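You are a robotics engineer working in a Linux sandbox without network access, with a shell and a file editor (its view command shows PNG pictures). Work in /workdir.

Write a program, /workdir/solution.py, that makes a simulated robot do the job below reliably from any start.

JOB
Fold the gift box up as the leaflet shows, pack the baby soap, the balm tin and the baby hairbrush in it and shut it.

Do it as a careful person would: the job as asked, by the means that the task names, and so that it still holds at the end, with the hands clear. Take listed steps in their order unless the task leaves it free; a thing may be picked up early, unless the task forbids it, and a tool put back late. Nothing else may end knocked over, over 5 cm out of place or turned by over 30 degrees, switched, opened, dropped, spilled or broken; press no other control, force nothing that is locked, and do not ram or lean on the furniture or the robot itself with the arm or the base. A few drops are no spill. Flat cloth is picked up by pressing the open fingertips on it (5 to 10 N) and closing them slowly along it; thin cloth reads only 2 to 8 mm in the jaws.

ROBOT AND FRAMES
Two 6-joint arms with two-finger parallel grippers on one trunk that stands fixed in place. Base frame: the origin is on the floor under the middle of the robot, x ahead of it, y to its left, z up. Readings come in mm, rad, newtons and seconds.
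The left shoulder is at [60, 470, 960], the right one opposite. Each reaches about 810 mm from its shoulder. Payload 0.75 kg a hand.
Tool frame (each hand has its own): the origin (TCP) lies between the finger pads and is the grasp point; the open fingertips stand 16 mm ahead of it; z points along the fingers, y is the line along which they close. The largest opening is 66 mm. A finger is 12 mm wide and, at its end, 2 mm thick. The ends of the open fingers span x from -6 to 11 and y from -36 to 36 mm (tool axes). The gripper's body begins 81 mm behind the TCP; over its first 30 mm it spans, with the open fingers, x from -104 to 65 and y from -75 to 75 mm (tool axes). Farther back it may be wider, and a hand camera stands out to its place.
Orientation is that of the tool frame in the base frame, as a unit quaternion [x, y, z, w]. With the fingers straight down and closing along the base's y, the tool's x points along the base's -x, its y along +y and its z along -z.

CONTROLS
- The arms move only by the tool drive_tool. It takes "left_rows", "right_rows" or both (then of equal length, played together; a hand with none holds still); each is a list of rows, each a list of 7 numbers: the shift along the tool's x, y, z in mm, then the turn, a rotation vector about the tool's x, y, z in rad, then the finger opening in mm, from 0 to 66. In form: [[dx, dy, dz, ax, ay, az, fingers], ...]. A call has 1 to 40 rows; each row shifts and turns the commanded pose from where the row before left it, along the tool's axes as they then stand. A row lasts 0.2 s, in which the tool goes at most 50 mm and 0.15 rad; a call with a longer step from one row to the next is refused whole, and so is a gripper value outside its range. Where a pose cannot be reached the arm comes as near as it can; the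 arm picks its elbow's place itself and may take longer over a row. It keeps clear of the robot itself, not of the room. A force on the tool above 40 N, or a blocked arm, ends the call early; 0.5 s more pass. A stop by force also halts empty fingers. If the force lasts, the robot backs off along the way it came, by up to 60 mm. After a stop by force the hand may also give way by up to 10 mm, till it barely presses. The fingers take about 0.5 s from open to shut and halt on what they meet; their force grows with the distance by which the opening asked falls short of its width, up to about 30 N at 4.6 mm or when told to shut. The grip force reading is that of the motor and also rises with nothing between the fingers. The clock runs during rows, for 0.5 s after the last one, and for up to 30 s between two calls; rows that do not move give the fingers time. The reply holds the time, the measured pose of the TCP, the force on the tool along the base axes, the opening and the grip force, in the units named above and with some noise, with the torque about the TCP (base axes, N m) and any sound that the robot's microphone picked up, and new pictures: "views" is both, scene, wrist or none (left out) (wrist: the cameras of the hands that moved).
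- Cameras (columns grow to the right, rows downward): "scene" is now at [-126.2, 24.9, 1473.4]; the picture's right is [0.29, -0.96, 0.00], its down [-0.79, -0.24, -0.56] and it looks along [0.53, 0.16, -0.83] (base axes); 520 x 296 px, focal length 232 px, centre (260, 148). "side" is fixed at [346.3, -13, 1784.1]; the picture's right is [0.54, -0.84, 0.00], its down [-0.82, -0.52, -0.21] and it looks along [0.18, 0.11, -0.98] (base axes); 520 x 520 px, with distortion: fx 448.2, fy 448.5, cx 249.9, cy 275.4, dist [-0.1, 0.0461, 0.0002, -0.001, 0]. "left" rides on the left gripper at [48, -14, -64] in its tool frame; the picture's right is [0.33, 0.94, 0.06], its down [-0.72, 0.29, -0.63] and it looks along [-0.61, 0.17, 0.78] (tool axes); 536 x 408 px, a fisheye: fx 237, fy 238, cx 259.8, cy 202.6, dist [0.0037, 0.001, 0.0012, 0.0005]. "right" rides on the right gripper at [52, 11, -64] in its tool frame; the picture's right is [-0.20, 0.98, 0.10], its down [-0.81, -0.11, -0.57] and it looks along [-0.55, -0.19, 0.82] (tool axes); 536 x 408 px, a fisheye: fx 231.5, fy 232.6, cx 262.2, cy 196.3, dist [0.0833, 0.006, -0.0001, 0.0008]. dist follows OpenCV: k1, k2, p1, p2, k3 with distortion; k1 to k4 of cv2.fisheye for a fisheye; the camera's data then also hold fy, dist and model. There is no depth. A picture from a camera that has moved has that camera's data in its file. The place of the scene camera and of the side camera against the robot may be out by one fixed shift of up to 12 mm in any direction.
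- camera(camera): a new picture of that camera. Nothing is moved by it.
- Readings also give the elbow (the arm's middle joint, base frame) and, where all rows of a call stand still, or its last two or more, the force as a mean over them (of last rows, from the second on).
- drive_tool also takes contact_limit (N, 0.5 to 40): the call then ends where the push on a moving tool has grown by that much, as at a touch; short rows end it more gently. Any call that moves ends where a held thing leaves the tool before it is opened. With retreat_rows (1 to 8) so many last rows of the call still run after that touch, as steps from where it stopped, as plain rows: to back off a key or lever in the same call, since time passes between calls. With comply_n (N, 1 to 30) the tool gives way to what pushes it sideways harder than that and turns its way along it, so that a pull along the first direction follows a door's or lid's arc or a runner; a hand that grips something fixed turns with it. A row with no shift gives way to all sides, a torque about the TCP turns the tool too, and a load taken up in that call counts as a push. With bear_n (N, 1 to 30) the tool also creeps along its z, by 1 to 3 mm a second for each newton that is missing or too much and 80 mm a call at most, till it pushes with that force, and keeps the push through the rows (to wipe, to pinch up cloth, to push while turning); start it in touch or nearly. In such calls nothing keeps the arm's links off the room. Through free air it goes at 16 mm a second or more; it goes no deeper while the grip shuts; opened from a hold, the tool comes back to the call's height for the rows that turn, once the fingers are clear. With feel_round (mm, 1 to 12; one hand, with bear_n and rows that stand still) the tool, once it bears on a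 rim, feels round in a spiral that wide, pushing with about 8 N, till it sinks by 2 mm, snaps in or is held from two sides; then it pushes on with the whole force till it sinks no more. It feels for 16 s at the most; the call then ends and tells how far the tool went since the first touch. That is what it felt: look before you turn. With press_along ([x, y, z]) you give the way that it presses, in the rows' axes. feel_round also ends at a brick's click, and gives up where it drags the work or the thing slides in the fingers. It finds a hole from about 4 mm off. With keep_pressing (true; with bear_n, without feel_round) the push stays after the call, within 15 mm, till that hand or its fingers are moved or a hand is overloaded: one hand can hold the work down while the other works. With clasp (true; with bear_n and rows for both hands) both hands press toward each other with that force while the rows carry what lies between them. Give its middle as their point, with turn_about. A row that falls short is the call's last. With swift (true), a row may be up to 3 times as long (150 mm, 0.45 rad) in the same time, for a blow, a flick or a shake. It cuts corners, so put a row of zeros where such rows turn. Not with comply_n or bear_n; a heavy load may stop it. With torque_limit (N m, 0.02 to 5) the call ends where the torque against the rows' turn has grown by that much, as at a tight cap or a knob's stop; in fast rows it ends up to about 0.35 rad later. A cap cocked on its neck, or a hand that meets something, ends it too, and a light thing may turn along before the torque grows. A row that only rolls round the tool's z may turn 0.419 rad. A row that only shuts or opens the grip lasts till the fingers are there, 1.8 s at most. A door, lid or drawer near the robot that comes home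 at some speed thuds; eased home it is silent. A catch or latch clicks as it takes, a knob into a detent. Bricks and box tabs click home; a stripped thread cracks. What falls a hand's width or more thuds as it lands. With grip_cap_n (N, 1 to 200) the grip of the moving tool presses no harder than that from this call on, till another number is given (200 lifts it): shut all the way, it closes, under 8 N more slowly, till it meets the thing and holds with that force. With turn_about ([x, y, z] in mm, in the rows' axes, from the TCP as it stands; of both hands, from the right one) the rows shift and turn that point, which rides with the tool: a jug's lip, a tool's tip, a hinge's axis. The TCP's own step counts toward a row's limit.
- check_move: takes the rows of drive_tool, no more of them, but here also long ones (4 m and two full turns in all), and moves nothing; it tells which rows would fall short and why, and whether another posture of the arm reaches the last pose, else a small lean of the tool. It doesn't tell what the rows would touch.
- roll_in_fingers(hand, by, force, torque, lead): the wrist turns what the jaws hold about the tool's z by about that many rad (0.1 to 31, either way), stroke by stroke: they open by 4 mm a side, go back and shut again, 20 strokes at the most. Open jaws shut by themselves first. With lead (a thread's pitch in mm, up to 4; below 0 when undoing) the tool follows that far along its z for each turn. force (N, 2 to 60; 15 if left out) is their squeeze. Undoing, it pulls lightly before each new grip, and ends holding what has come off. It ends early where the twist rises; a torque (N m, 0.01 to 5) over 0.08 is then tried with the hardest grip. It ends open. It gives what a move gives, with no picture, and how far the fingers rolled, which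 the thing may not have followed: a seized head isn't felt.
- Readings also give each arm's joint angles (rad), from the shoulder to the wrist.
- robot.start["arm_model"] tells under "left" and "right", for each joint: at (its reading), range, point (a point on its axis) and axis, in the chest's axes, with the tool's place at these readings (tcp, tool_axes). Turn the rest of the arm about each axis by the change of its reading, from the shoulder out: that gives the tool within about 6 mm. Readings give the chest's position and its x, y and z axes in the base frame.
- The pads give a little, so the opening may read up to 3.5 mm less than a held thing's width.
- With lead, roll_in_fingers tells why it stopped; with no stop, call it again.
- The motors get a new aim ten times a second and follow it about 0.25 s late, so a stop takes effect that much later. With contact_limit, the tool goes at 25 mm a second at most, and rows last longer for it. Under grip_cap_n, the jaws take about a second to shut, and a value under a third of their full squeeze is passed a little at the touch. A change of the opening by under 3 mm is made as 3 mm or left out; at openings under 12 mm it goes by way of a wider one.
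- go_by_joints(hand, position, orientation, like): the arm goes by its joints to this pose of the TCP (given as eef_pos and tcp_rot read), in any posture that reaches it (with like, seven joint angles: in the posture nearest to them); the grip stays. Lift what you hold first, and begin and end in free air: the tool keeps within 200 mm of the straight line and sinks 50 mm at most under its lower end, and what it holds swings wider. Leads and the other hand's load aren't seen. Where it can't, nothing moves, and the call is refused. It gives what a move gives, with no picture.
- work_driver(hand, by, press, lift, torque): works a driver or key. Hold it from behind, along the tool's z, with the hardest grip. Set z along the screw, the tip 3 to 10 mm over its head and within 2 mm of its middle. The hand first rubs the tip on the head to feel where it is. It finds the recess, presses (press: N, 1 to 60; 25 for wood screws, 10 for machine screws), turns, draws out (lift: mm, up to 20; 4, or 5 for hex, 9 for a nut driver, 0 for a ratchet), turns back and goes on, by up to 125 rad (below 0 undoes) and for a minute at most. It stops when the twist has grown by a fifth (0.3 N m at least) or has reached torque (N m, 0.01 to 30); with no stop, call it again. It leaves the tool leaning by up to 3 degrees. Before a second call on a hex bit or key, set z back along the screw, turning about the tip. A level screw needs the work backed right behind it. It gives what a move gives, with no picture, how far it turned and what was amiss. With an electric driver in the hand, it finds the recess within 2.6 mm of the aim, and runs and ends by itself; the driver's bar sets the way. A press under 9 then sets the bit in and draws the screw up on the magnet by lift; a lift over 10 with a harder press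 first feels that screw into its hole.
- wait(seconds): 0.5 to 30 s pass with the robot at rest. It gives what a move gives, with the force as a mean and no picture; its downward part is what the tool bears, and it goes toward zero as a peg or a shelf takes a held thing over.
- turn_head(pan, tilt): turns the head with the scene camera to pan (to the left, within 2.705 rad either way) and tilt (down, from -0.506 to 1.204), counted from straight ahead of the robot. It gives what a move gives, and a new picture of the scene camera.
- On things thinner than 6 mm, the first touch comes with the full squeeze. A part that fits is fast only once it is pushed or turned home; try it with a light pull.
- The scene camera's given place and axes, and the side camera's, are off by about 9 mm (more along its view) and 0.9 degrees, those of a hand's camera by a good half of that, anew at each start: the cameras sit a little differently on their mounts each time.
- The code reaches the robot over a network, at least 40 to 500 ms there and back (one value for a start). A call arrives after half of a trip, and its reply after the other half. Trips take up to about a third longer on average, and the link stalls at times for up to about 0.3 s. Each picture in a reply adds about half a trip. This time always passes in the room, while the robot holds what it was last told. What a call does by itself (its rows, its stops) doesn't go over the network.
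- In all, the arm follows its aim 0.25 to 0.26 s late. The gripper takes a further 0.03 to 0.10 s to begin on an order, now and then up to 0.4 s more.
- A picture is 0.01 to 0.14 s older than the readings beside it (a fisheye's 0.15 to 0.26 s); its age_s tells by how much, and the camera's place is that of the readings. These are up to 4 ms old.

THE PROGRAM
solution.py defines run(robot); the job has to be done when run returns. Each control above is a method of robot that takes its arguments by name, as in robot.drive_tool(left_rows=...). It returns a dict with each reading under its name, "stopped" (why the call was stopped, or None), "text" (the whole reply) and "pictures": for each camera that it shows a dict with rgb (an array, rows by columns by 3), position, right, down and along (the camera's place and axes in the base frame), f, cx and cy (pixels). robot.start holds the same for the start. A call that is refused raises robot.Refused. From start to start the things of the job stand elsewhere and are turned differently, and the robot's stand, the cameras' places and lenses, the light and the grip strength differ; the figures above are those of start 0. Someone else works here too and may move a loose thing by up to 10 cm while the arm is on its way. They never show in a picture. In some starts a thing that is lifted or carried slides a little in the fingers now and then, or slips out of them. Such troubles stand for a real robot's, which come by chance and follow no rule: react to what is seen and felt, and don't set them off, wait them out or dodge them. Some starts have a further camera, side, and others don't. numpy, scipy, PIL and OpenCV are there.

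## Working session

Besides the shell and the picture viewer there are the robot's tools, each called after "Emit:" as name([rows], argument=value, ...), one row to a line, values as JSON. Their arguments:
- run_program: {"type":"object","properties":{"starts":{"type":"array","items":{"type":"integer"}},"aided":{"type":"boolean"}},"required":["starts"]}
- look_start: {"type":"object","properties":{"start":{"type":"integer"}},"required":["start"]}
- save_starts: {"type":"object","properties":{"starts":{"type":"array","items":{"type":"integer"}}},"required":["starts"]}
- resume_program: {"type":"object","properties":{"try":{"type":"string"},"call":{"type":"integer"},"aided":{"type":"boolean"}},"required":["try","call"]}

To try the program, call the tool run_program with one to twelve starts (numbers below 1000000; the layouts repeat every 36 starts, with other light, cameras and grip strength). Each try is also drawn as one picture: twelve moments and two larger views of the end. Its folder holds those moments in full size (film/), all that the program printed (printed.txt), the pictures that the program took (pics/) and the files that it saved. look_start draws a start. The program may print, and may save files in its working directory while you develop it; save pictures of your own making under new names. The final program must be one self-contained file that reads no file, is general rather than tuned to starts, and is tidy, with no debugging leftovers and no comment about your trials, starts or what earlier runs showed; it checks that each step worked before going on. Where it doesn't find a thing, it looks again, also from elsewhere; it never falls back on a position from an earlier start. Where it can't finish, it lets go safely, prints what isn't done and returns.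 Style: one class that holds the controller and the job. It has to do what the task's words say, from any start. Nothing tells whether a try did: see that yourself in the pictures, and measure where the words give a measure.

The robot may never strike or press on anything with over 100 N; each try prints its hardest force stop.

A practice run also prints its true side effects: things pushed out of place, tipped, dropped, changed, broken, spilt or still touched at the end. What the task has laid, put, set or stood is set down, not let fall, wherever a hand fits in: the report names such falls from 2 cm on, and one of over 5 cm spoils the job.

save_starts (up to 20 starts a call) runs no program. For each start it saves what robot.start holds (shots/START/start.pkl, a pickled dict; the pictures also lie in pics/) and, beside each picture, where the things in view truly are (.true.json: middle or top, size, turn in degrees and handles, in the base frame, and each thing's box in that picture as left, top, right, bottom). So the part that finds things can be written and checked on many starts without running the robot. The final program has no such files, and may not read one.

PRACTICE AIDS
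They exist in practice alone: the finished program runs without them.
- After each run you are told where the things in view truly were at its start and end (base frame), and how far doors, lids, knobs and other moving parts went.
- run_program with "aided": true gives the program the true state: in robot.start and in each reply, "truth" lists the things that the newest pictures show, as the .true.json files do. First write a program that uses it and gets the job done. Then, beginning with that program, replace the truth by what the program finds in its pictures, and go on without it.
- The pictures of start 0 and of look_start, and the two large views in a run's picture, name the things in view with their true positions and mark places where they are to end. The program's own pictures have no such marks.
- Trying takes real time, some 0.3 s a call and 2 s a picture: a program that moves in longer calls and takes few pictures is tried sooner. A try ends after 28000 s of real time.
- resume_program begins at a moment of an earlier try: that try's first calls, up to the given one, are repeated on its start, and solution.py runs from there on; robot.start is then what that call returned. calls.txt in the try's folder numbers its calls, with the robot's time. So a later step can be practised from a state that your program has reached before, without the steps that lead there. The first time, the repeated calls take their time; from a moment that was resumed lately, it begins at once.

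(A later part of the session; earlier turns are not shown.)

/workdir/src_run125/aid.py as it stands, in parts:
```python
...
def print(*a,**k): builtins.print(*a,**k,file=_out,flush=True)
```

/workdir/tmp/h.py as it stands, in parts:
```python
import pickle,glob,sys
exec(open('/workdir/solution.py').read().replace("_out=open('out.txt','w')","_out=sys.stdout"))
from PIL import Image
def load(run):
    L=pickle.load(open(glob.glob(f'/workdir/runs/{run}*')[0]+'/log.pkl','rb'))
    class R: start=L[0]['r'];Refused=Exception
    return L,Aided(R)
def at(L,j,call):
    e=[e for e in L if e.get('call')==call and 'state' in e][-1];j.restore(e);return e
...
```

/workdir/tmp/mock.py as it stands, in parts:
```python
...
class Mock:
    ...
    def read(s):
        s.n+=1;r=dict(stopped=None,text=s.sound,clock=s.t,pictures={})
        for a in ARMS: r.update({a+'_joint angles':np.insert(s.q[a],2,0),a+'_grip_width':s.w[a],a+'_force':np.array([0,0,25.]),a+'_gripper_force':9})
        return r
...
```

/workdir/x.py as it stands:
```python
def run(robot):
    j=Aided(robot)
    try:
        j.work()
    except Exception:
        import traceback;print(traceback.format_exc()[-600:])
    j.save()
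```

Emit:
run_program(starts=[368,369,370,371,373,375,376,379], aided=true)

```text
start 368: the program ran to its end; ended at 3281 s after 1362 calls; force stops 1, the hardest at 44 N; side effects: none; picture: runs/125_start368/film.png
truly, at the start (base frame, mm): gift box middle [402.0, 373.0, 740.0], turned 13.0 degrees; baby soap middle [348.0, 19.0, 749.0], turned -55.0 degrees; gift box inside top [401.0, 375.0, 741.0], turned 13.0 degrees; balm tin middle [355.0, -60.0, 748.0], turned 56.0 degrees; baby hairbrush middle [481.0, 46.0, 748.0], turned 37.0 degrees; gift box left front ear middle [321.0, 233.0, 740.0], turned to -0.0 degrees (shut 90.0, open 0.0); gift box inner wall middle [442.0, 206.0, 740.0], turned to 0.0 degrees (shut 90.0, open 0.0); gift box left side middle [294.0, 348.0, 740.0], turned to 0.0 degrees (shut 90.0, open 0.0); gift box left back ear middle [267.0, 460.0, 740.0], turned to 0.0 degrees (shut 90.0, open 0.0); gift box wall top middle [435.0, 233.0, 740.0], turned to -0.0 degrees (shut 90.0, open 0.0); gift box back wall middle [375.0, 486.0, 740.0], turned to -0.0 degrees (shut 90.0, open 0.0); gift box front wall middle [429.0, 260.0, 740.0], turned to -0.0 degrees (shut 90.0, open 0.0); gift box left lid wing middle [250.0, 574.0, 740.0], turned to 0.0 degrees (shut 90.0, open 0.0); gift box lid middle [349.0, 594.0, 740.0], turned to 0.0 degrees (shut 90.0, open 0.0); gift box right side middle [510.0, 399.0, 740.0], turned to 0.0 degrees (shut 90.0, open 0.0); gift box right back ear middle [483.0, 512.0, 740.0], turned to 0.0 degrees (shut 90.0, open 0.0)
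truly, at the end (base frame, mm): gift box middle [429.0, -3.0, 740.0], turned 1.0 degrees; baby soap middle [470.0, -21.0, 752.0], turned 91.0 degrees; gift box inside top [429.0, -1.0, 741.0], turned 1.0 degrees; baby hairbrush middle [381.0, -2.0, 751.0], turned 93.0 degrees
truly, parts that move: gift box left front ear turns from 90 (shut) to 0 (open) degrees: -0 at the start, -78.3 to 166.9 on the way, 89.6 at the end; gift box inner wall turns from 90 (shut) to 0 (open) degrees: 0 at the start, 0 to 110.1 on the way, 89.6 at the end; gift box left side turns from 90 (shut) to 0 (open) degrees: 0 at the start, 0 to 160.9 on the way, 89.6 at the end; gift box left back ear turns from 90 (shut) to 0 (open) degrees: 0 at the start, -78.3 to 169.3 on the way, 89.6 at the end; gift box wall top turns from 90 (shut) to 0 (open) degrees: -0 at the start, -0.1 to 98.5 on the way, 89.6 at the end; gift box back wall turns from 90 (shut) to 0 (open) degrees: -0 at the start, -0.3 to 91.3 on the way, 87.6 at the end; gift box front wall turns from 90 (shut) to 0 (open) degrees: -0 at the start, -0.1 to 92.2 on the way, 89.4 at the end; gift box left lid wing turns from 90 (shut) to 0 (open) degrees: 0 at the start, 0 to 170.3 on the way, 96.8 at the end

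start 369: the program ran to its end; ended at 2875 s after 1271 calls; force stops 0; side effects: none; picture: runs/125_start369/film.png
truly, at the start (base frame, mm): gift box middle [385.0, 133.0, 747.0], turned -22.0 degrees; baby soap middle [330.0, -313.0, 756.0], turned -120.0 degrees; gift box inside top [386.0, 134.0, 748.0], turned -22.0 degrees; balm tin middle [385.0, -248.0, 756.0], turned -62.0 degrees; baby hairbrush middle [587.0, -222.0, 755.0], turned 140.0 degrees; gift box front wall middle [342.0, 25.0, 747.0], turned to -0.0 degrees (shut 90.0, open 0.0); gift box wall top middle [331.0, -1.0, 747.0], turned to -0.0 degrees (shut 90.0, open 0.0); gift box left side middle [282.0, 174.0, 747.0], turned to 0.0 degrees (shut 90.0, open 0.0); gift box left front ear middle [238.0, 65.0, 747.0], turned to -0.0 degrees (shut 90.0, open 0.0); gift box inner wall middle [321.0, -26.0, 747.0], turned to 0.0 degrees (shut 90.0, open 0.0); gift box right side middle [488.0, 91.0, 747.0], turned to 0.0 degrees (shut 90.0, open 0.0); gift box right front ear middle [444.0, -18.0, 747.0], turned to -0.0 degrees (shut 90.0, open 0.0); gift box back wall middle [428.0, 241.0, 747.0], turned to -0.0 degrees (shut 90.0, open 0.0); gift box left back ear middle [325.0, 282.0, 747.0], turned to 0.0 degrees (shut 90.0, open 0.0); gift box right back ear middle [531.0, 199.0, 747.0], turned to 0.0 degrees (shut 90.0, open 0.0); gift box lid middle [470.0, 344.0, 747.0], turned to 0.0 degrees (shut 90.0, open 0.0)
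truly, at the end (base frame, mm): gift box middle [413.0, 14.0, 747.0], turned -1.0 degrees; baby soap middle [384.0, 47.0, 759.0], turned -92.0 degrees; gift box inside top [413.0, 16.0, 748.0], turned -1.0 degrees; balm tin middle [450.0, 55.0, 759.0], turned 172.0 degrees; baby hairbrush middle [408.0, -21.0, 758.0], turned 179.0 degrees
truly, parts that move: gift box front wall turns from 90 (shut) to 0 (open) degrees: -0 at the start, -0.1 to 91.3 on the way, 89.4 at the end; gift box wall top turns from 90 (shut) to 0 (open) degrees: -0 at the start, -0.6 to 97.5 on the way, 89.8 at the end; gift box left side turns from 90 (shut) to 0 (open) degrees: 0 at the start, 0 to 157.9 on the way, 89.6 at the end; gift box left front ear turns from 90 (shut) to 0 (open) degrees: -0 at the start, -67.9 to 164.2 on the way, 89.6 at the end; gift box inner wall turns from 90 (shut) to 0 (open) degrees: 0 at the start, 0 to 108.9 on the way, 89.4 at the end; gift box right side turns from 90 (shut) to 0 (open) degrees: 0 at the start, 0 to 160.7 on the way, 91.4 at the end; gift box right front ear turns from 90 (shut) to 0 (open) degrees: -0 at the start, -77.6 to 165 on the way, 89.6 at the end; gift box back wall turns from 90 (shut) to 0 (open) degrees: -0 at the start, -0 to 90.5 on the way, 87.6 at the end

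start 370: the program ran to its end; ended at 3093 s after 1373 calls; force stops 0; side effects: none; picture: runs/125_start370/film.png
truly, at the start (base frame, mm): gift box middle [457.0, 162.0, 734.0], turned -33.0 degrees; baby soap middle [398.0, -198.0, 743.0], turned -48.0 degrees; gift box inside top [458.0, 163.0, 735.0], turned -33.0 degrees; balm tin middle [308.0, -98.0, 743.0], turned -126.0 degrees; baby hairbrush middle [631.0, -112.0, 742.0], turned -50.0 degrees; gift box left front ear middle [300.0, 125.0, 734.0], turned to -0.0 degrees (shut 90.0, open 0.0); gift box front wall middle [393.0, 65.0, 734.0], turned to -0.0 degrees (shut 90.0, open 0.0); gift box left side middle [364.0, 223.0, 734.0], turned to 0.0 degrees (shut 90.0, open 0.0); gift box wall top middle [378.0, 41.0, 734.0], turned to -0.0 degrees (shut 90.0, open 0.0); gift box inner wall middle [363.0, 18.0, 734.0], turned to 0.0 degrees (shut 90.0, open 0.0); gift box right front ear middle [485.0, 3.0, 734.0], turned to -0.0 degrees (shut 90.0, open 0.0); gift box left back ear middle [428.0, 319.0, 734.0], turned to 0.0 degrees (shut 90.0, open 0.0); gift box right side middle [550.0, 101.0, 734.0], turned to 0.0 degrees (shut 90.0, open 0.0); gift box back wall middle [521.0, 259.0, 734.0], turned to -0.0 degrees (shut 90.0, open 0.0); gift box right back ear middle [613.0, 198.0, 734.0], turned to 0.0 degrees (shut 90.0, open 0.0); gift box left lid wing middle [499.0, 410.0, 734.0], turned to 0.0 degrees (shut 90.0, open 0.0)
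truly, at the end (base frame, mm): gift box middle [418.0, -87.0, 734.0], turned -3.0 degrees; baby soap middle [390.0, -122.0, 746.0], turned 178.0 degrees; gift box inside top [418.0, -86.0, 735.0], turned -3.0 degrees; balm tin middle [455.0, -93.0, 746.0], turned 153.0 degrees; baby hairbrush middle [414.0, -33.0, 745.0], turned -4.0 degrees; gift box wall top middle [412.0, -176.0, 783.0], turned to 88.0 degrees (shut 90.0, open 0.0); gift box left front ear middle [355.0, -172.0, 759.0], turned to 89.6 degrees (shut 90.0, open 0.0); gift box front wall middle [412.0, -179.0, 759.0], turned to 89.4 degrees (shut 90.0, open 0.0); gift box inner wall middle [413.0, -172.0, 759.0], turned to 91.2 degrees (shut 90.0, open 0.0); gift box lid flap middle [413.0, -168.0, 756.0], turned to 85.1 degrees (shut 90.0, open 0.0)
truly, parts that move: gift box left front ear turns from 90 (shut) to 0 (open) degrees: -0 at the start, -73.8 to 172 on the way, 89.6 at the end; gift box front wall turns from 90 (shut) to 0 (open) degrees: -0 at the start, -0.1 to 92.8 on the way, 89.4 at the end; gift box left side turns from 90 (shut) to 0 (open) degrees: 0 at the start, 0 to 159.6 on the way, 89.6 at the end; gift box wall top turns from 90 (shut) to 0 (open) degrees: -0 at the start, -0.1 to 97.1 on the way, 88 at the end; gift box inner wall turns from 90 (shut) to 0 (open) degrees: 0 at the start, 0 to 110.7 on the way, 91.2 at the end; gift box right front ear turns from 90 (shut) to 0 (open) degrees: -0 at the start, -77.1 to 170.8 on the way, 89.6 at the end; gift box left back ear turns from 90 (shut) to 0 (open) degrees: 0 at the start, -73.8 to 167.5 on the way, 89.6 at the end; gift box right side turns from 90 (shut) to 0 (open) degrees: 0 at the start, 0 to 160.6 on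 the way, 90.9 at the end

start 371: the program ran to its end; ended at 3235 s after 1400 calls; force stops 0; side effects: none; picture: runs/125_start371/film.png
truly, at the start (base frame, mm): gift box middle [388.0, 321.0, 745.0], turned 29.0 degrees; baby soap middle [290.0, 43.0, 755.0], turned 77.0 degrees; gift box inside top [387.0, 323.0, 746.0], turned 29.0 degrees; balm tin middle [286.0, -54.0, 755.0], turned -76.0 degrees; baby hairbrush middle [575.0, 79.0, 753.0], turned 2.0 degrees; gift box back wall middle [331.0, 423.0, 745.0], turned to -0.0 degrees (shut 90.0, open 0.0); gift box left front ear middle [348.0, 165.0, 745.0], turned to -0.0 degrees (shut 90.0, open 0.0); gift box right back ear middle [428.0, 476.0, 745.0], turned to 0.0 degrees (shut 90.0, open 0.0); gift box lid middle [277.0, 520.0, 745.0], turned to 0.0 degrees (shut 90.0, open 0.0); gift box right lid wing middle [364.0, 572.0, 745.0], turned to 0.0 degrees (shut 90.0, open 0.0); gift box right side middle [485.0, 376.0, 745.0], turned to 0.0 degrees (shut 90.0, open 0.0); gift box left back ear middle [235.0, 368.0, 745.0], turned to 0.0 degrees (shut 90.0, open 0.0); gift box left lid wing middle [187.0, 473.0, 745.0], turned to 0.0 degrees (shut 90.0, open 0.0); gift box inner wall middle [472.0, 172.0, 745.0], turned to 0.0 degrees (shut 90.0, open 0.0); gift box left side middle [291.0, 267.0, 745.0], turned to 0.0 degrees (shut 90.0, open 0.0); gift box wall top middle [458.0, 196.0, 745.0], turned to -0.0 degrees (shut 90.0, open 0.0)
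truly, at the end (base frame, mm): gift box middle [404.0, -47.0, 745.0], turned -12.0 degrees; baby soap middle [450.0, -25.0, 758.0], turned 77.0 degrees; balm tin middle [372.0, -8.0, 758.0], turned -147.0 degrees; baby hairbrush middle [395.0, -90.0, 757.0], turned -13.0 degrees; gift box wall top middle [386.0, -134.0, 794.0], turned to 88.1 degrees (shut 90.0, open 0.0); gift box left front ear middle [330.0, -122.0, 770.0], turned to 89.6 degrees (shut 90.0, open 0.0); gift box front wall middle [385.0, -137.0, 770.0], turned to 89.4 degrees (shut 90.0, open 0.0); gift box inner wall middle [387.0, -130.0, 770.0], turned to 91.1 degrees (shut 90.0, open 0.0); gift box lid flap middle [388.0, -126.0, 767.0], turned to 85.0 degrees (shut 90.0, open 0.0)
truly, parts that move: gift box back wall turns from 90 (shut) to 0 (open) degrees: -0 at the start, -0 to 91.1 on the way, 87.6 at the end; gift box left front ear turns from 90 (shut) to 0 (open) degrees: -0 at the start, -72 to 167.5 on the way, 89.6 at the end; gift box right back ear turns from 90 (shut) to 0 (open) degrees: 0 at the start, -75.1 to 170.9 on the way, 89.5 at the end; gift box lid turns from 90 (shut) to 0 (open) degrees: 0 at the start, -1.4 to 94.6 on the way, 94.6 at the end; gift box right lid wing turns from 90 (shut) to 0 (open) degrees: 0 at the start, 0 to 170.6 on the way, 95.5 at the end; gift box right side turns from 90 (shut) to 0 (open) degrees: 0 at the start, 0 to 160 on the way, 89.6 at the end; gift box left back ear turns from 90 (shut) to 0 (open) degrees: 0 at the start, -72 to 171.1 on the way, 89.5 at the end; gift box left lid wing turns from 90 (shut) to 0 (open) degrees: 0 at the start, 0 to 166.4 on the way, 92.9 at the end

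start 373: the program ran to its end; ended at 3189 s after 1416 calls; force stops 0; side effects: none; picture: runs/125_start373/film.png
truly, at the start (base frame, mm): gift box middle [489.0, 307.0, 736.0], turned -8.0 degrees; baby soap middle [583.0, -31.0, 745.0], turned 43.0 degrees; gift box inside top [490.0, 309.0, 737.0], turned -8.0 degrees; balm tin middle [387.0, 80.0, 744.0], turned 80.0 degrees; baby hairbrush middle [382.0, -33.0, 744.0], turned 150.0 degrees; gift box left side middle [379.0, 323.0, 736.0], turned to 0.0 degrees (shut 90.0, open 0.0); gift box left front ear middle [363.0, 207.0, 736.0], turned to -0.0 degrees (shut 90.0, open 0.0); gift box front wall middle [473.0, 192.0, 736.0], turned to -0.0 degrees (shut 90.0, open 0.0); gift box left back ear middle [396.0, 438.0, 736.0], turned to 0.0 degrees (shut 90.0, open 0.0); gift box wall top middle [469.0, 165.0, 736.0], turned to -0.0 degrees (shut 90.0, open 0.0); gift box back wall middle [506.0, 422.0, 736.0], turned to -0.0 degrees (shut 90.0, open 0.0); gift box inner wall middle [465.0, 138.0, 736.0], turned to 0.0 degrees (shut 90.0, open 0.0); gift box right side middle [599.0, 291.0, 736.0], turned to 0.0 degrees (shut 90.0, open 0.0); gift box right front ear middle [582.0, 175.0, 736.0], turned to -0.0 degrees (shut 90.0, open 0.0); gift box right back ear middle [616.0, 406.0, 736.0], turned to 0.0 degrees (shut 90.0, open 0.0); gift box left lid wing middle [422.0, 550.0, 736.0], turned to 0.0 degrees (shut 90.0, open 0.0)
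truly, at the end (base frame, mm): gift box middle [456.0, -104.0, 736.0], turned 1.0 degrees; baby soap middle [431.0, -142.0, 748.0], turned 180.0 degrees; gift box inside top [456.0, -102.0, 737.0], turned 1.0 degrees; balm tin middle [494.0, -100.0, 747.0], turned 95.0 degrees; baby hairbrush middle [458.0, -47.0, 747.0], turned -1.0 degrees; gift box left front ear middle [400.0, -193.0, 761.0], turned to 89.6 degrees (shut 90.0, open 0.0); gift box wall top middle [457.0, -192.0, 785.0], turned to 87.4 degrees (shut 90.0, open 0.0); gift box front wall middle [457.0, -196.0, 761.0], turned to 89.4 degrees (shut 90.0, open 0.0); gift box inner wall middle [457.0, -189.0, 761.0], turned to 91.7 degrees (shut 90.0, open 0.0)
truly, parts that move: gift box left side turns from 90 (shut) to 0 (open) degrees: 0 at the start, 0 to 159.1 on the way, 89.6 at the end; gift box left front ear turns from 90 (shut) to 0 (open) degrees: -0 at the start, -72.1 to 167.5 on the way, 89.6 at the end; gift box front wall turns from 90 (shut) to 0 (open) degrees: -0 at the start, -0.1 to 91.8 on the way, 89.4 at the end; gift box left back ear turns from 90 (shut) to 0 (open) degrees: 0 at the start, -72.1 to 167.4 on the way, 89.7 at the end; gift box wall top turns from 90 (shut) to 0 (open) degrees: -0 at the start, -0.2 to 89.1 on the way, 87.4 at the end; gift box back wall turns from 90 (shut) to 0 (open) degrees: -0 at the start, -0.1 to 91.3 on the way, 87.6 at the end; gift box inner wall turns from 90 (shut) to 0 (open) degrees: 0 at the start, 0 to 109.9 on the way, 91.7 at the end; gift box right side turns from 90 (shut) to 0 (open) degrees: 0 at the start, 0 to 160.6 on the way, 89.6 at the end

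start 375: the program ran to its end; ended at 4051 s after 1671 calls; force stops 2, the hardest at 42 N; side effects: none; picture: runs/125_start375/film.png
truly, at the start (base frame, mm): gift box middle [402.0, 341.0, 739.0], turned 25.0 degrees; baby soap middle [338.0, 72.0, 749.0], turned -100.0 degrees; gift box inside top [401.0, 343.0, 740.0], turned 25.0 degrees; balm tin middle [286.0, -47.0, 748.0], turned 97.0 degrees; baby hairbrush middle [621.0, 100.0, 747.0], turned 166.0 degrees; gift box back wall middle [354.0, 447.0, 739.0], turned to -0.0 degrees (shut 90.0, open 0.0); gift box left front ear middle [350.0, 188.0, 739.0], turned to -0.0 degrees (shut 90.0, open 0.0); gift box left back ear middle [253.0, 400.0, 739.0], turned to 0.0 degrees (shut 90.0, open 0.0); gift box left side middle [301.0, 295.0, 739.0], turned to 0.0 degrees (shut 90.0, open 0.0); gift box lid middle [308.0, 548.0, 739.0], turned to 0.0 degrees (shut 90.0, open 0.0); gift box right back ear middle [455.0, 492.0, 739.0], turned to 0.0 degrees (shut 90.0, open 0.0); gift box left lid wing middle [214.0, 509.0, 739.0], turned to 0.0 degrees (shut 90.0, open 0.0); gift box right side middle [503.0, 387.0, 739.0], turned to 0.0 degrees (shut 90.0, open 0.0); gift box right lid wing middle [398.0, 593.0, 739.0], turned to 0.0 degrees (shut 90.0, open 0.0); gift box inner wall middle [474.0, 185.0, 739.0], turned to 0.0 degrees (shut 90.0, open 0.0); gift box wall top middle [462.0, 210.0, 739.0], turned to -0.0 degrees (shut 90.0, open 0.0)
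truly, at the end (base frame, mm): gift box middle [414.0, -46.0, 739.0], turned 15.0 degrees; baby soap middle [441.0, 17.0, 752.0], turned -77.0 degrees; gift box inside top [413.0, -44.0, 740.0], turned 15.0 degrees; balm tin middle [394.0, 22.0, 751.0], turned 168.0 degrees; baby hairbrush middle [359.0, -33.0, 750.0], turned 108.0 degrees; gift box lid flap middle [379.0, 83.0, 957.0], turned to 57.0 degrees (shut 90.0, open 0.0); gift box lid middle [378.0, 87.0, 858.0], turned to 39.9 degrees (shut 90.0, open 0.0); gift box left lid wing middle [302.0, 48.0, 864.0], turned to 84.0 degrees (shut 90.0, open 0.0); gift box left front ear middle [382.0, -146.0, 762.0], turned to 89.6 degrees (shut 90.0, open 0.0); gift box right lid wing middle [459.0, 90.0, 864.0], turned to 99.7 degrees (shut 90.0, open 0.0); gift box wall top middle [437.0, -131.0, 788.0], turned to 85.9 degrees (shut 90.0, open 0.0)
truly, parts that move: gift box back wall turns from 90 (shut) to 0 (open) degrees: -0 at the start, -0.3 to 90.6 on the way, 43 at the end; gift box left front ear turns from 90 (shut) to 0 (open) degrees: -0 at the start, -78.4 to 172 on the way, 89.6 at the end; gift box left back ear turns from 90 (shut) to 0 (open) degrees: 0 at the start, -78.4 to 172 on the way, 88.1 at the end; gift box left side turns from 90 (shut) to 0 (open) degrees: 0 at the start, 0 to 161 on the way, 91.6 at the end; gift box lid turns from 90 (shut) to 0 (open) degrees: 0 at the start, -2 to 87.1 on the way, 39.9 at the end; gift box right back ear turns from 90 (shut) to 0 (open) degrees: 0 at the start, -66 to 165.3 on the way, 88.1 at the end; gift box left lid wing turns from 90 (shut) to 0 (open) degrees: 0 at the start, 0 to 168.7 on the way, 84 at the end; gift box right side turns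 from 90 (shut) to 0 (open) degrees: 0 at the start, 0 to 158.1 on the way, 91.5 at the end

start 376: the program ran to its end; ended at 3607 s after 1344 calls; force stops 0; side effects: none; picture: runs/125_start376/film.png
truly, at the start (base frame, mm): gift box middle [470.0, 182.0, 737.0], turned 15.0 degrees; baby soap middle [467.0, -102.0, 746.0], turned 67.0 degrees; gift box inside top [470.0, 184.0, 738.0], turned 15.0 degrees; balm tin middle [348.0, -249.0, 746.0], turned 111.0 degrees; baby hairbrush middle [614.0, -257.0, 745.0], turned -152.0 degrees; gift box left side middle [363.0, 153.0, 737.0], turned to 0.0 degrees (shut 90.0, open 0.0); gift box left front ear middle [393.0, 40.0, 737.0], turned to -0.0 degrees (shut 90.0, open 0.0); gift box left back ear middle [333.0, 265.0, 737.0], turned to 0.0 degrees (shut 90.0, open 0.0); gift box front wall middle [500.0, 69.0, 737.0], turned to -0.0 degrees (shut 90.0, open 0.0); gift box wall top middle [507.0, 43.0, 737.0], turned to -0.0 degrees (shut 90.0, open 0.0); gift box inner wall middle [514.0, 16.0, 737.0], turned to 0.0 degrees (shut 90.0, open 0.0); gift box back wall middle [440.0, 294.0, 737.0], turned to -0.0 degrees (shut 90.0, open 0.0); gift box right side middle [578.0, 210.0, 737.0], turned to 0.0 degrees (shut 90.0, open 0.0); gift box right front ear middle [608.0, 97.0, 737.0], turned to -0.0 degrees (shut 90.0, open 0.0); gift box left lid wing middle [313.0, 379.0, 737.0], turned to 0.0 degrees (shut 90.0, open 0.0); gift box right back ear middle [548.0, 322.0, 737.0], turned to 0.0 degrees (shut 90.0, open 0.0)
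truly, at the end (base frame, mm): gift box middle [443.0, 3.0, 737.0], turned 17.0 degrees; baby soap middle [399.0, 33.0, 749.0], turned 17.0 degrees; gift box inside top [442.0, 5.0, 738.0], turned 17.0 degrees; balm tin middle [481.0, 27.0, 749.0], turned -42.0 degrees; baby hairbrush middle [457.0, -37.0, 748.0], turned -163.0 degrees
truly, parts that move: gift box left side turns from 90 (shut) to 0 (open) degrees: 0 at the start, 0 to 161.4 on the way, 89.9 at the end; gift box left front ear turns from 90 (shut) to 0 (open) degrees: -0 at the start, -78.9 to 165.2 on the way, 89.6 at the end; gift box left back ear turns from 90 (shut) to 0 (open) degrees: 0 at the start, -78.9 to 172 on the way, 89.4 at the end; gift box front wall turns from 90 (shut) to 0 (open) degrees: -0 at the start, -0.1 to 91.3 on the way, 89.4 at the end; gift box wall top turns from 90 (shut) to 0 (open) degrees: -0 at the start, -0.1 to 97.6 on the way, 88.3 at the end; gift box inner wall turns from 90 (shut) to 0 (open) degrees: 0 at the start, 0 to 109.2 on the way, 90.9 at the end; gift box back wall turns from 90 (shut) to 0 (open) degrees: -0 at the start, -0.1 to 91.2 on the way, 87.6 at the end; gift box right side turns from 90 (shut) to 0 (open) degrees: 0 at the start, 0 to 158.5 on the way, 89.6 at the end

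start 379: the program ran to its end; ended at 3191 s after 1198 calls; force stops 0; side effects: none; picture: runs/125_start379/film.png
truly, at the start (base frame, mm): gift box middle [447.0, 257.0, 742.0], turned -15.0 degrees; baby soap middle [444.0, -86.0, 752.0], turned -55.0 degrees; gift box inside top [448.0, 258.0, 744.0], turned -15.0 degrees; balm tin middle [393.0, -22.0, 752.0], turned -114.0 degrees; baby hairbrush middle [530.0, -111.0, 751.0], turned 96.0 degrees; gift box left side middle [340.0, 285.0, 742.0], turned to 0.0 degrees (shut 90.0, open 0.0); gift box left front ear middle [310.0, 171.0, 742.0], turned to -0.0 degrees (shut 90.0, open 0.0); gift box front wall middle [417.0, 144.0, 742.0], turned to -0.0 degrees (shut 90.0, open 0.0); gift box left back ear middle [369.0, 397.0, 742.0], turned to 0.0 degrees (shut 90.0, open 0.0); gift box wall top middle [410.0, 117.0, 742.0], turned to -0.0 degrees (shut 90.0, open 0.0); gift box back wall middle [477.0, 369.0, 742.0], turned to -0.0 degrees (shut 90.0, open 0.0); gift box inner wall middle [403.0, 91.0, 742.0], turned to 0.0 degrees (shut 90.0, open 0.0); gift box right side middle [555.0, 228.0, 742.0], turned to 0.0 degrees (shut 90.0, open 0.0); gift box right front ear middle [525.0, 115.0, 742.0], turned to -0.0 degrees (shut 90.0, open 0.0); gift box right back ear middle [584.0, 340.0, 742.0], turned to 0.0 degrees (shut 90.0, open 0.0); gift box left lid wing middle [408.0, 505.0, 742.0], turned to 0.0 degrees (shut 90.0, open 0.0)
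truly, at the end (base frame, mm): gift box middle [410.0, 23.0, 742.0], turned 4.0 degrees; baby soap middle [388.0, -14.0, 755.0], turned 4.0 degrees; gift box inside top [409.0, 24.0, 744.0], turned 4.0 degrees; balm tin middle [452.0, 29.0, 755.0], turned 155.0 degrees; baby hairbrush middle [396.0, 81.0, 754.0], turned 13.0 degrees
truly, parts that move: gift box left side turns from 90 (shut) to 0 (open) degrees: 0 at the start, 0 to 160.7 on the way, 89.6 at the end; gift box left front ear turns from 90 (shut) to 0 (open) degrees: -0 at the start, -77.7 to 163 on the way, 89.6 at the end; gift box front wall turns from 90 (shut) to 0 (open) degrees: -0 at the start, -0.1 to 92.2 on the way, 89.4 at the end; gift box left back ear turns from 90 (shut) to 0 (open) degrees: 0 at the start, -77.6 to 165.7 on the way, 89.5 at the end; gift box wall top turns from 90 (shut) to 0 (open) degrees: -0 at the start, -0.1 to 98.4 on the way, 89.8 at the end; gift box back wall turns from 90 (shut) to 0 (open) degrees: -0 at the start, -0 to 91.3 on the way, 87.6 at the end; gift box inner wall turns from 90 (shut) to 0 (open) degrees: 0 at the start, 0 to 111.2 on the way, 89.4 at the end; gift box right side turns from 90 (shut) to 0 (open) degrees: 0 at the start, 0 to 160.5 on the way, 89.6 at the end
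```

```bash
cd /workdir; for d in runs/125_*; do echo "== $d"; grep -v '^   [0-9]' $d/out.txt | sed -n '/short by/,$p' | cut -c1-170 | head -40; done
```

```text
== runs/125_start368
short by 17
1260 shut the lid 3 left: 1273 look bw=57/50 lid=39/45 rw=104/98 flap=86/66
1347 shut the lid 3 left: 1361 look d(-0,0,-0,1) bw=89 lid=90/95 rw=107/97
The box is folded, packed and shut.
end 1362 cpu 386
== runs/125_start369
short by 17
1165 shut the lid 3 left: 1178 look d(2,-4,-0,-0) bw=49 lid=46/45 rw=98/94 flap=71/68
1255 shut the lid 3 left: 1270 look bw=87 flap=72/85
The box is folded, packed and shut.
end 1271 cpu 377
== runs/125_start370
short by 14
1313 shut the lid 3 left: 1326 look d(3,-6,-0,-0) rbe=94/89 bw=84/86 lid=83/81 rw=103/97 flap=80/88
1359 tuck the flap in 3 left: 1372 look d(-1,1,-0,1) rbe=94/90 bw=88 rw=108/97 flap=80/85
The box is folded, packed and shut.
end 1373 cpu 401
== runs/125_start371
short by 20
1298 shut the lid 3 left: 1312 look d(0,-4,-0,-0) lbe=89/91 rbe=92 bw=50 lw=99/94 flap=46/48
1386 shut the lid 3 left: 1399 look d(3,0,0,1) bw=90/88 lid=90/95 lw=99/93 flap=72/85
The box is folded, packed and shut.
end 1400 cpu 444
== runs/125_start373
short by 15
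1314 shut the lid 5 left: 1327 look d(3,-3,-0,-1) bw=54/50 lid=41/44 lw=102/95 flap=91/66
1402 shut the lid 6 left: 1415 look rbe=95/90 bw=88 lid=90/95 lw=105/95 rw=94 flap=49/85
The box is folded, packed and shut.
end 1416 cpu 414
== runs/125_start375
short by 17
1523 shut the lid 3 left: 1537 look d(-0,14,0,-1) bw=84/52 lid=48/51 lw=95/98 flap=0/48
   ! 1538 row 20 (left hand): 41 N 
1538 tip the tray up 2 left: Setback: stopped in row 20 (left hand): the force on the tool passed its limit at 41 N 
1550 look d(10,-101,-0,10) floor=-1 lbe=90/95 rbe=85/89 bw=57/52 flap=-4/61
1558 tip the tray up 2 right: 1567 look d(6,-24,-0,0) floor=-0 lbe=94 bw=26/36 lid=48/36 flap=-3/61
1567 back wall 2 right: Setback: out of reach
1579 look floor=0 bw=31/36 lid=43/36 rw=103/100 flap=-3/61
1587 tip the tray up 2 right: 1596 look floor=-0 lbe=89 bw=37/40 lid=43/40 flap=1/60
1604 tip the tray up 2 right: 1613 look floor=0 bw=38/42 lid=44/39 lw=87 flap=2/60
1613 back wall 2 right: Setback: out of reach
1624 look floor=-0 bw=38/42 lid=44/39 flap=2/60
1633 tip the tray up 2 right: 1642 look floor=0 wt=90/87 bw=39/43 lid=45/41 flap=2/57
1648 tip the tray up 2 right: 1657 look floor=-0 wt=90/86 iw=90/93 lid=43/40 flap=4/57
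1657 back wall 2 right: Setback: out of reach
1668 look floor=-1 wt=90/86 iw=90/93 bw=39/43 lid=47/40 lw=88/84 rw=104/100 flap=11/57
Giving up: could not tip the tray up. Not done: folding the wings and the flap, shutting the lid.
end 1671 cpu 614
== runs/125_start376
short by 17
1254 shut the lid 3 left: 1282 look d(2,-3,-0,0) lbe=94/89 rbe=94/89 bw=84/86 lid=83/81 lw=102/96 rw=99/94 flap=77/88
1315 tuck the flap in 3 left: 1343 look lbe=94/89 rbe=94/90 bw=87 lw=109/96 rw=101/94 flap=78/85
The box is folded, packed and shut.
end 1344 cpu 545
== runs/125_start379
short by 15
1183 shut the lid 3 left: 1197 look rbe=93/90 bw=88 lid=91/95 rw=98/95 flap=67/85
The box is folded, packed and shut.
end 1198 cpu 355
```

```bash
cd /workdir && export OMP_NUM_THREADS=1 && sh mkf.sh && grep -n "set the tray down" src/*.py; grep -v '^   [0-9]' runs/125_start375/out.txt | grep -n -E "flap|tray|pack" | cut -c1-150 | head -20; sed -n '/def look/,/def find_table/p' src/d_see.py | head -120; grep -n "    def " src/d_see.py
```

```text
src/h_job.py:125:            if not set_well and not self.tries["set the tray down"]:
src/h_job.py:132:            return self.lowering_step("set the tray down")
src/h_job.py:161:        parts = {"folding the walls": self.rolled(), "folding the wings and the flap": self.tries["set the tray down"]}
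71:1294 flap 0 left: 1303 look lw=100/98 rw=103/100 flap=14/21
72:1314 flap 0 left: 1323 look flap=39/35
73:1336 flap 0 left: 1345 look d(1,53,-0,2) bw=29/32 lid=2/-2 lw=104/98 flap=63/58
76:1366 pack the brush 2 right: 1375 look d(-0,4,-0,1) floor=-0 bw=30/32 lw=101/98
80:1399 pack the soap 3 right: 1408 look floor=-0 bw=30/32 lid=1/-2 lw=98
85:1432 pack the tin 3 right: 1441 look floor=-1 bw=30/32 lid=1/-2
90:1523 shut the lid 3 left: 1537 look d(-0,14,0,-1) bw=84/52 lid=48/51 lw=95/98 flap=0/48
92:1538 tip the tray up 2 left: Setback: stopped in row 20 (left hand): the force on the tool passed its limit at 41 N 
93:1550 look d(10,-101,-0,10) floor=-1 lbe=90/95 rbe=85/89 bw=57/52 flap=-4/61
94:1558 tip the tray up 2 right: 1567 look d(6,-24,-0,0) floor=-0 lbe=94 bw=26/36 lid=48/36 flap=-3/61
96:1579 look floor=0 bw=31/36 lid=43/36 rw=103/100 flap=-3/61
97:1587 tip the tray up 2 right: 1596 look floor=-0 lbe=89 bw=37/40 lid=43/40 flap=1/60
98:1604 tip the tray up 2 right: 1613 look floor=0 bw=38/42 lid=44/39 lw=87 flap=2/60
100:1624 look floor=-0 bw=38/42 lid=44/39 flap=2/60
101:1633 tip the tray up 2 right: 1642 look floor=0 wt=90/87 bw=39/43 lid=45/41 flap=2/57
102:1648 tip the tray up 2 right: 1657 look floor=-0 wt=90/86 iw=90/93 lid=43/40 flap=4/57
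104:1668 look floor=-1 wt=90/86 iw=90/93 bw=39/43 lid=47/40 lw=88/84 rw=104/100 flap=11/57
105:Giving up: could not tip the tray up. Not done: folding the wings and the flap, shutting the lid.
    def look(self, *moved):
        """Find the box, and measure its pose and its hinges, of which the named ones may be anywhere."""
        head, before = self.still_view() if "back wall" in moved else self.head_view(), self.pose.copy()
        self.find_box(head, *ROUGH_GUESSES.get(moved[:1], ()))
        poses = [before] + [self.pose.copy()] * bool(np.linalg.norm((self.pose - before) * [1, 1, 1, 200]) > 8)
        self.pose, name = poses[-1].copy(), moved[0] if moved else "left side"
        rot, shift = panel_frames(np.zeros(4), self.angles)[name]
        out, along = unit(PANELS[name].hinge), abs(PANELS[name].axis)
        crease = shift + rot @ (PANELS[name].hinge + along * np.r_[np.mean(PANELS[name].outline, 0), 0])
        points = edge_points(edge_ends(np.zeros(4), self.angles))[::14]
        weights = np.exp(-(np.linalg.norm(points - crease - 30 * out, axis=1) / 120) ** 2) + 0.05
        top = points[:, 2].max() + 35 * (len(moved) > 1 and self.angles["back wall"] > 10)
        above = np.r_[crease[:2], max(195, top + 115)]
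        close = [self.hand_view(above + by, points, weights) for by in (-80 * out, 25 * out - 60 * along)]
        self.measure([head, *close], poses, moved)
        self.find_things(head)
        self.check_contents()

    def measure(self, views, poses, moved):
        """Fit the box to views, beginning at each of these poses, and keep the best."""
        before, found = self.angles | (TRAY if self.rolled() else {}), []
        for self.pose in poses:
            self.angles = dict(before)
            self.fit(views, self.pose_unknowns(8), (20, 12, 7, 4))
            clean = [self.without_slots(view) for view in views]
            for name in moved + moved[:-1]:
                self.scan(clean, GUESSES[name])
            locked = TRAY if self.rolled() and "front wall" not in moved else {}
            free = {hinge for name in moved for hinge in GUESSES[name][0]}
            hinges = [(self.angles, name, self.angles[name], 5 if name in free else 2.5)
                      for name in sorted(free | set(self.standing()))]
            self.fit(clean, self.pose_unknowns(4) + hinges, (8, 6, 4, 3, 2))
            found.append((self.support(clean), self.pose, self.angles | locked))
        _, self.pose, self.angles = max(found, key=lambda f: f[0])
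4:    def snap(self, name):
8:    def view_of(self, name, picture):
16:    def without_hand(self, view):
22:    def without_slots(self, view):
27:    def eye(self, view):
34:    def pixels(self, view, points):
38:    def find_fingers(self, arm, views):
48:            def seen(shift):
58:    def match(self, views, gate):
62:    def misses(self, views, matches):
67:    def support(self, views, gate=3.0):
71:    def fit(self, views, unknowns, gates):
93:    def pose_unknowns(self, spread, height=0.01):
96:    def arm_unknowns(self):
106:    def from_above(self, view, image, grid):
111:    def find_box(self, view, *guesses):
126:    def find_table(self, view):
141:    def on_table(self, points):
145:    def find_leaflet(self, view):
160:    def cues(self, view, name, grid, cell):
179:    def sightings(self, view, name, middle, reach, cell, turns):
199:    def head_view(self):
203:    def still_view(self):
213:    def in_sight(self, arm, directions):
221:    def outlooks(self, arm, eyes, points, weights=None):
230:    def hand_view(self, eye, points, weights=None):
242:    def calibrate(self, count, heights):
270:    def scan(self, views, guesses):
272:        def merit(guess):
281:    def look(self, *moved):
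299:    def measure(self, views, poses, moved):
```

```bash
cd /workdir && sed -n '58,125p;199,212p;270,280p' src/d_see.py; grep -n -A22 "^GUESSES" src/*.py | cut -d- -f3- | cut -c1-140;  grep -A6 "^ROUGH_GUESSES" src/[ab]*.py | cut -c1-160; grep -v '^   [0-9]' runs/125_start375/out.txt | sed -n '60,73p' | cut -c1-150
```

```text
    def match(self, views, gate):
        ends = edge_ends(self.pose, self.angles)
        return [match_card(view, *self.eye(view), ends, gate) for view in views]

    def misses(self, views, matches):
        ends = edge_ends(self.pose, self.angles)
        return np.concatenate([off_edges(view, *self.eye(view), ends[:, edges], rays)
                               for view, (rays, edges) in zip(views, matches)])

    def support(self, views, gate=3.0):
        """How many rims and dots the card explains as it is believed to be."""
        return np.exp(-2 * (self.misses(views, self.match(views, gate)) / gate) ** 2).sum()

    def fit(self, views, unknowns, gates):
        """Gauss-Newton steps with narrowing gates. An unknown is its holder and key, its expected value and its spread."""
        count = len(unknowns)
        unknowns = unknowns + [(view.nudge, k, 0, NUDGE[k]) for view in views for k in range(6)]
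        for gate in gates:
            matches = self.match(views, gate)
            misses, slopes = self.misses(views, matches), []
            for together in [[unknown] for unknown in unknowns[:count]] + [unknowns[count + k::6] for k in range(6)]:
                for holder, key, _, spread in together:
                    holder[key] += spread / 1000
                slopes.append(1000 * (self.misses(views, matches) - misses))
                for holder, key, _, spread in together:
                    holder[key] -= spread / 1000
            slopes, cuts = np.array(slopes).T, np.cumsum([len(rays) for rays, _ in matches])[:-1]
            slopes = np.hstack([slopes[:, :count], block_diag(*np.split(slopes[:, count:], cuts))])
            weighted = slopes.T / ((gate / 3) ** 2 + misses ** 2)
            strain = np.array([(holder[key] - expected) / spread for holder, key, expected, spread in unknowns])
            doubt = np.linalg.inv(weighted @ slopes + np.eye(len(unknowns)))
            for (holder, key, _, spread), step in zip(unknowns, doubt @ (weighted @ misses + strain)):
                holder[key] -= spread * step
        return np.sqrt(np.diag(doubt))[:count] * [unknown[3] for unknown in unknowns[:count]]

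    def pose_unknowns(self, spread, height=0.01):
        return [(self.pose, k, self.pose[k], s) for k, s in enumerate((spread, spread, height, spread / 200))]

    def arm_unknowns(self):
        unknowns = [(self.mount["scene"], k, 0, s) for k, s in enumerate((15, 15, 15, 0.015, 0.015, 0.015))]
        for arm in ARMS:
            unknowns += [(self.offsets[arm], k, 0, np.radians(s)) for k, s in enumerate((1, 0.6, 0.6, 3, 3, 4))]
            unknowns += [(self.shift[arm], k, 0, s) for k, s in enumerate((12, 4, 3))]
            unknowns += [(self.mount[arm], k, 0, 0.008) for k in (3, 4, 5)]
        return unknowns

    # ---- Finding things on the table

    def from_above(self, view, image, grid):
        """An image of a view as it lies on a level grid."""
        pixels = np.float32(self.pixels(view, grid))
        return cv2.remap(image, pixels[..., 0], pixels[..., 1], cv2.INTER_LINEAR)

    def find_box(self, view, *guesses):
        """Search the table for the box's outline as the head sees it, folded as believed or as one of the guesses."""
        middle, found = np.array([450, 150, self.pose[2]]), []
        grid = level_grid(middle, (420, 780), 4)
        card = self.from_above(view, view.card, grid)
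        for yaw, guess in product(np.radians(np.arange(-80, 81, 5)), ({}, *guesses)):
            cover, _ = draw_card(view.picture, *self.eye(view), edge_ends([*middle, yaw], self.angles | guess))
            shape = self.from_above(view, np.float32(cover), grid)
            _, score, _, at = cv2.minMaxLoc(cv2.filter2D(card, -1, shape, borderType=cv2.BORDER_CONSTANT))
            trust = 0.8 if (guesses or self.rolled()) and abs(yaw - self.pose[3]) > 0.4 else 1.0
            found.append((trust * score, shape.sum(), self.angles | guess, *grid[at[::-1]][:2], yaw))
        score, area, self.angles, *self.pose[[0, 1, 3]] = max(found, key=lambda f: f[0])
        self.fit([view], self.pose_unknowns(30), (8, 5, 3, 2, 2))
        return score / area

    def head_view(self):
        self.park_both()
        return self.snap("scene")

    def still_view(self):
        """A view of the head once the card has stopped springing back."""
        view = self.head_view()
        for _ in range(6):
            self.reading = self.robot.wait(seconds=12)
            before, view = view, self.snap("scene")
            if not cv2.erode(np.uint8(abs(view.card - before.card) > 1.5), disc(3)).any():
                break
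        return view

    def scan(self, views, guesses):
        """Set some hinges to the one of these guesses that explains the views best."""
        def merit(guess):
            self.angles.update(guess)
            ends = edge_ends(self.pose, self.angles)
            area = sum(view.card[draw_card(view.picture, *self.eye(view), ends)[0] > 0].sum() for view in views)
            return self.support(views, 4) + area / 70 - firmness * sum(abs(guess[name] - before[name]) for name in guess)

        before, firmness = dict(self.angles), 0.5 if self.rolled() and ROLLED in guesses else 0.03
        self.angles.update(max(guesses, key=merit))


src/b_pix.py:170:GUESSES["front wall"] = [ROLLED] + [
    dict(zip(CHAIN, (front, share * bend, (1 - share) * bend))) for front, bend, share
    in product(np.arange(0.0, 77, 4), range(0, 161, 8), (0.05, 0.3, 0.55)) if bend > 150 * share - 8]
src/b_pix.py:173:GUESSES["wall top"] = [ROLLED] + [
    dict(zip(CHAIN, sprung)) for sprung in product(np.arange(36.0, 61, 4), (35.0, 50.0), (60.0, 75.0))]
src/b_pix.py:175:GUESSES["back wall"] = [
    {"back wall": back, "lid": lid} for back, lid in product(np.arange(0.0, 91, 2.5), np.arange(0.0, 97, 6))]
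src/b_pix.py:177:GUESSES["floor"] = [
    {"floor": angle * up, "back wall": angle * (1 - up)} for angle, up in product(np.arange(0.0, 56, 1.5), (0, 1))]
ROUGH_GUESSES = {
    **{(name,): [{"floor": 34.0, "back wall": 0.0}] + [{"floor": 0.0, "back wall": back} for back in (15.0, 32.0)]
       for name in ("floor", "left wing", "right wing", "flap")},
    ("front wall",): [ROLLED, dict(zip(CHAIN, (45.0, 1.0, 23.0))), dict(zip(CHAIN, (55.0, 40.0, 70.0)))],
    ("back wall",): [{"back wall": float(back), "lid": float(lid)} for back, lid in (
        (12, 0), (25, 0), (38, 0), (50, 0), (50, 20), (50, 40), (65, 50), (80, 60), (85, 75), (89, 92))],
}


def level_grid(middle, reach, cell):
    """Points on a level plane round a middle: rows go along x, columns along y."""
    x, y = (cell * np.arange(-(r // cell), r // cell + 1) for r in reach)
    return middle + x[:, None, None] * X + y[:, None] * Y


def right_edge(grid, region):
    """The line that bounds a region of a level grid on the right. Near rows count most: far ones may merge with a wall."""
    rim = grid[np.arange(len(grid)), region.argmax(1)][region.any(1)]
    normals = turn(Z, np.arange(-60, 61)) @ -Y
    out = normals @ rim.T
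    votes = np.exp(-((out[:, :, None] - out[:, None]) / 4) ** 2) @ np.linspace(1, 0.2, len(rim))
src/b_pix.py:ROUGH_GUESSES = {
src/b_pix.py-    **{(name,): [{"floor": 34.0, "back wall": 0.0}] + [{"floor": 0.0, "back wall": back} for back in (15.0, 32.0)]
src/b_pix.py-       for name in ("floor", "left wing", "right wing", "flap")},
src/b_pix.py-    ("front wall",): [ROLLED, dict(zip(CHAIN, (45.0, 1.0, 23.0))), dict(zip(CHAIN, (55.0, 40.0, 70.0)))],
src/b_pix.py-    ("back wall",): [{"back wall": float(back), "lid": float(lid)} for back, lid in (
src/b_pix.py-        (12, 0), (25, 0), (38, 0), (50, 0), (50, 20), (50, 40), (65, 50), (80, 60), (85, 75), (89, 92))],
src/b_pix.py-}
1065 right wing 1 left: 1074 look rw=54
1085 right wing 1 left: 1094 look d(-2,-1,-0,1) rw=89
1106 right wing 1 left: 1115 look rw=100
1127 left wing 3 left: 1136 look lw=0
1147 left wing 3 left: 1156 look lw=0
1166 left wing 4 left: 1175 look lw=13
1186 left wing 4 left: 1195 look lw=30
1208 left wing 3 left: 1217 look lw=51/49
1229 left wing 3 left: 1238 look lw=75/73 rw=103/100
1252 left wing 3 left: 1261 look lw=91
1273 left wing 2 left: 1282 look lw=97
1294 flap 0 left: 1303 look lw=100/98 rw=103/100 flap=14/21
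1314 flap 0 left: 1323 look flap=39/35
1336 flap 0 left: 1345 look d(1,53,-0,2) bw=29/32 lid=2/-2 lw=104/98 flap=63/58
```

```bash
cd /workdir && export OMP_NUM_THREADS=1 && cat src/[a-h]_*.py src/aid.py x.py > tmp/harness.py && sed -i "s#/workdir/solution.py#/workdir/tmp/harness.py#" tmp/h.py && cat > tmp/aj2.py <<'E'
exec(open('/workdir/tmp/h.py').read())
L,j=load('125_start375'); at(L,j,1537)
e=[e for e in L[:1538] if 'views' in e][-1]
print([(n,list(p)) for n,p,q in e['views']])
for i in range(1523,1538): print(i,L[i]['tag'],list(L[i]['r'].get('pictures',{})))
E
python tmp/aj2.py; ls runs/125_start375*/pics | wc -l;  ls runs/125_start375*/pics | tail -8; cat tmp/mo.py
```

```text
[('scene', ['position', 'right', 'down', 'along', 'f', 'cx', 'cy', 'age_s']), ('left', ['position', 'right', 'down', 'along', 'f', 'cx', 'cy', 'fy', 'dist', 'model', 'age_s']), ('left', ['position', 'right', 'down', 'along', 'f', 'cx', 'cy', 'fy', 'dist', 'model', 'age_s'])]
1523 camera ['scene']
1524 drive_tool []
1525 drive_tool []
1526 wait []
1527 camera ['scene']
1528 wait []
1529 wait []
1530 camera ['scene']
1531 drive_tool []
1532 drive_tool []
1533 wait []
1534 camera ['left']
1535 drive_tool []
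1536 wait []
1537 camera ['left']
580
953_left.json
953_left.png
967_scene.json
967_scene.png
970_left.json
970_left.png
973_left.json
973_left.png
import sys,glob,cv2,numpy as np,os
run,a,b=sys.argv[1],int(sys.argv[2]),int(sys.argv[3]);kind=sys.argv[4] if len(sys.argv)>4 else ''
fs=[f for f in glob.glob(f'runs/{run}/pics/*{kind}.png') if a<=int(os.path.basename(f).split('_')[0])<=b]
fs.sort(key=lambda f:int(os.path.basename(f).split('_')[0]))
ims=[]
for f in fs[:20]:
    im=cv2.imread(f)
    if 'scene' in f: im=im[70:250,150:430] if kind=='scene' else im[40:270,130:440]
    im=cv2.resize(im,(340,230 if kind=='scene' else 255),interpolation=cv2.INTER_AREA)
    cv2.putText(im,os.path.basename(f)[:-4],(3,14),0,.5,(0,0,255),1);ims.append(im)
while len(ims)%4: ims.append(0*ims[0])
cv2.imwrite('tmp/mo.png',np.vstack([np.hstack(ims[i:i+4]) for i in range(0,len(ims),4)]));print(len(fs))
```

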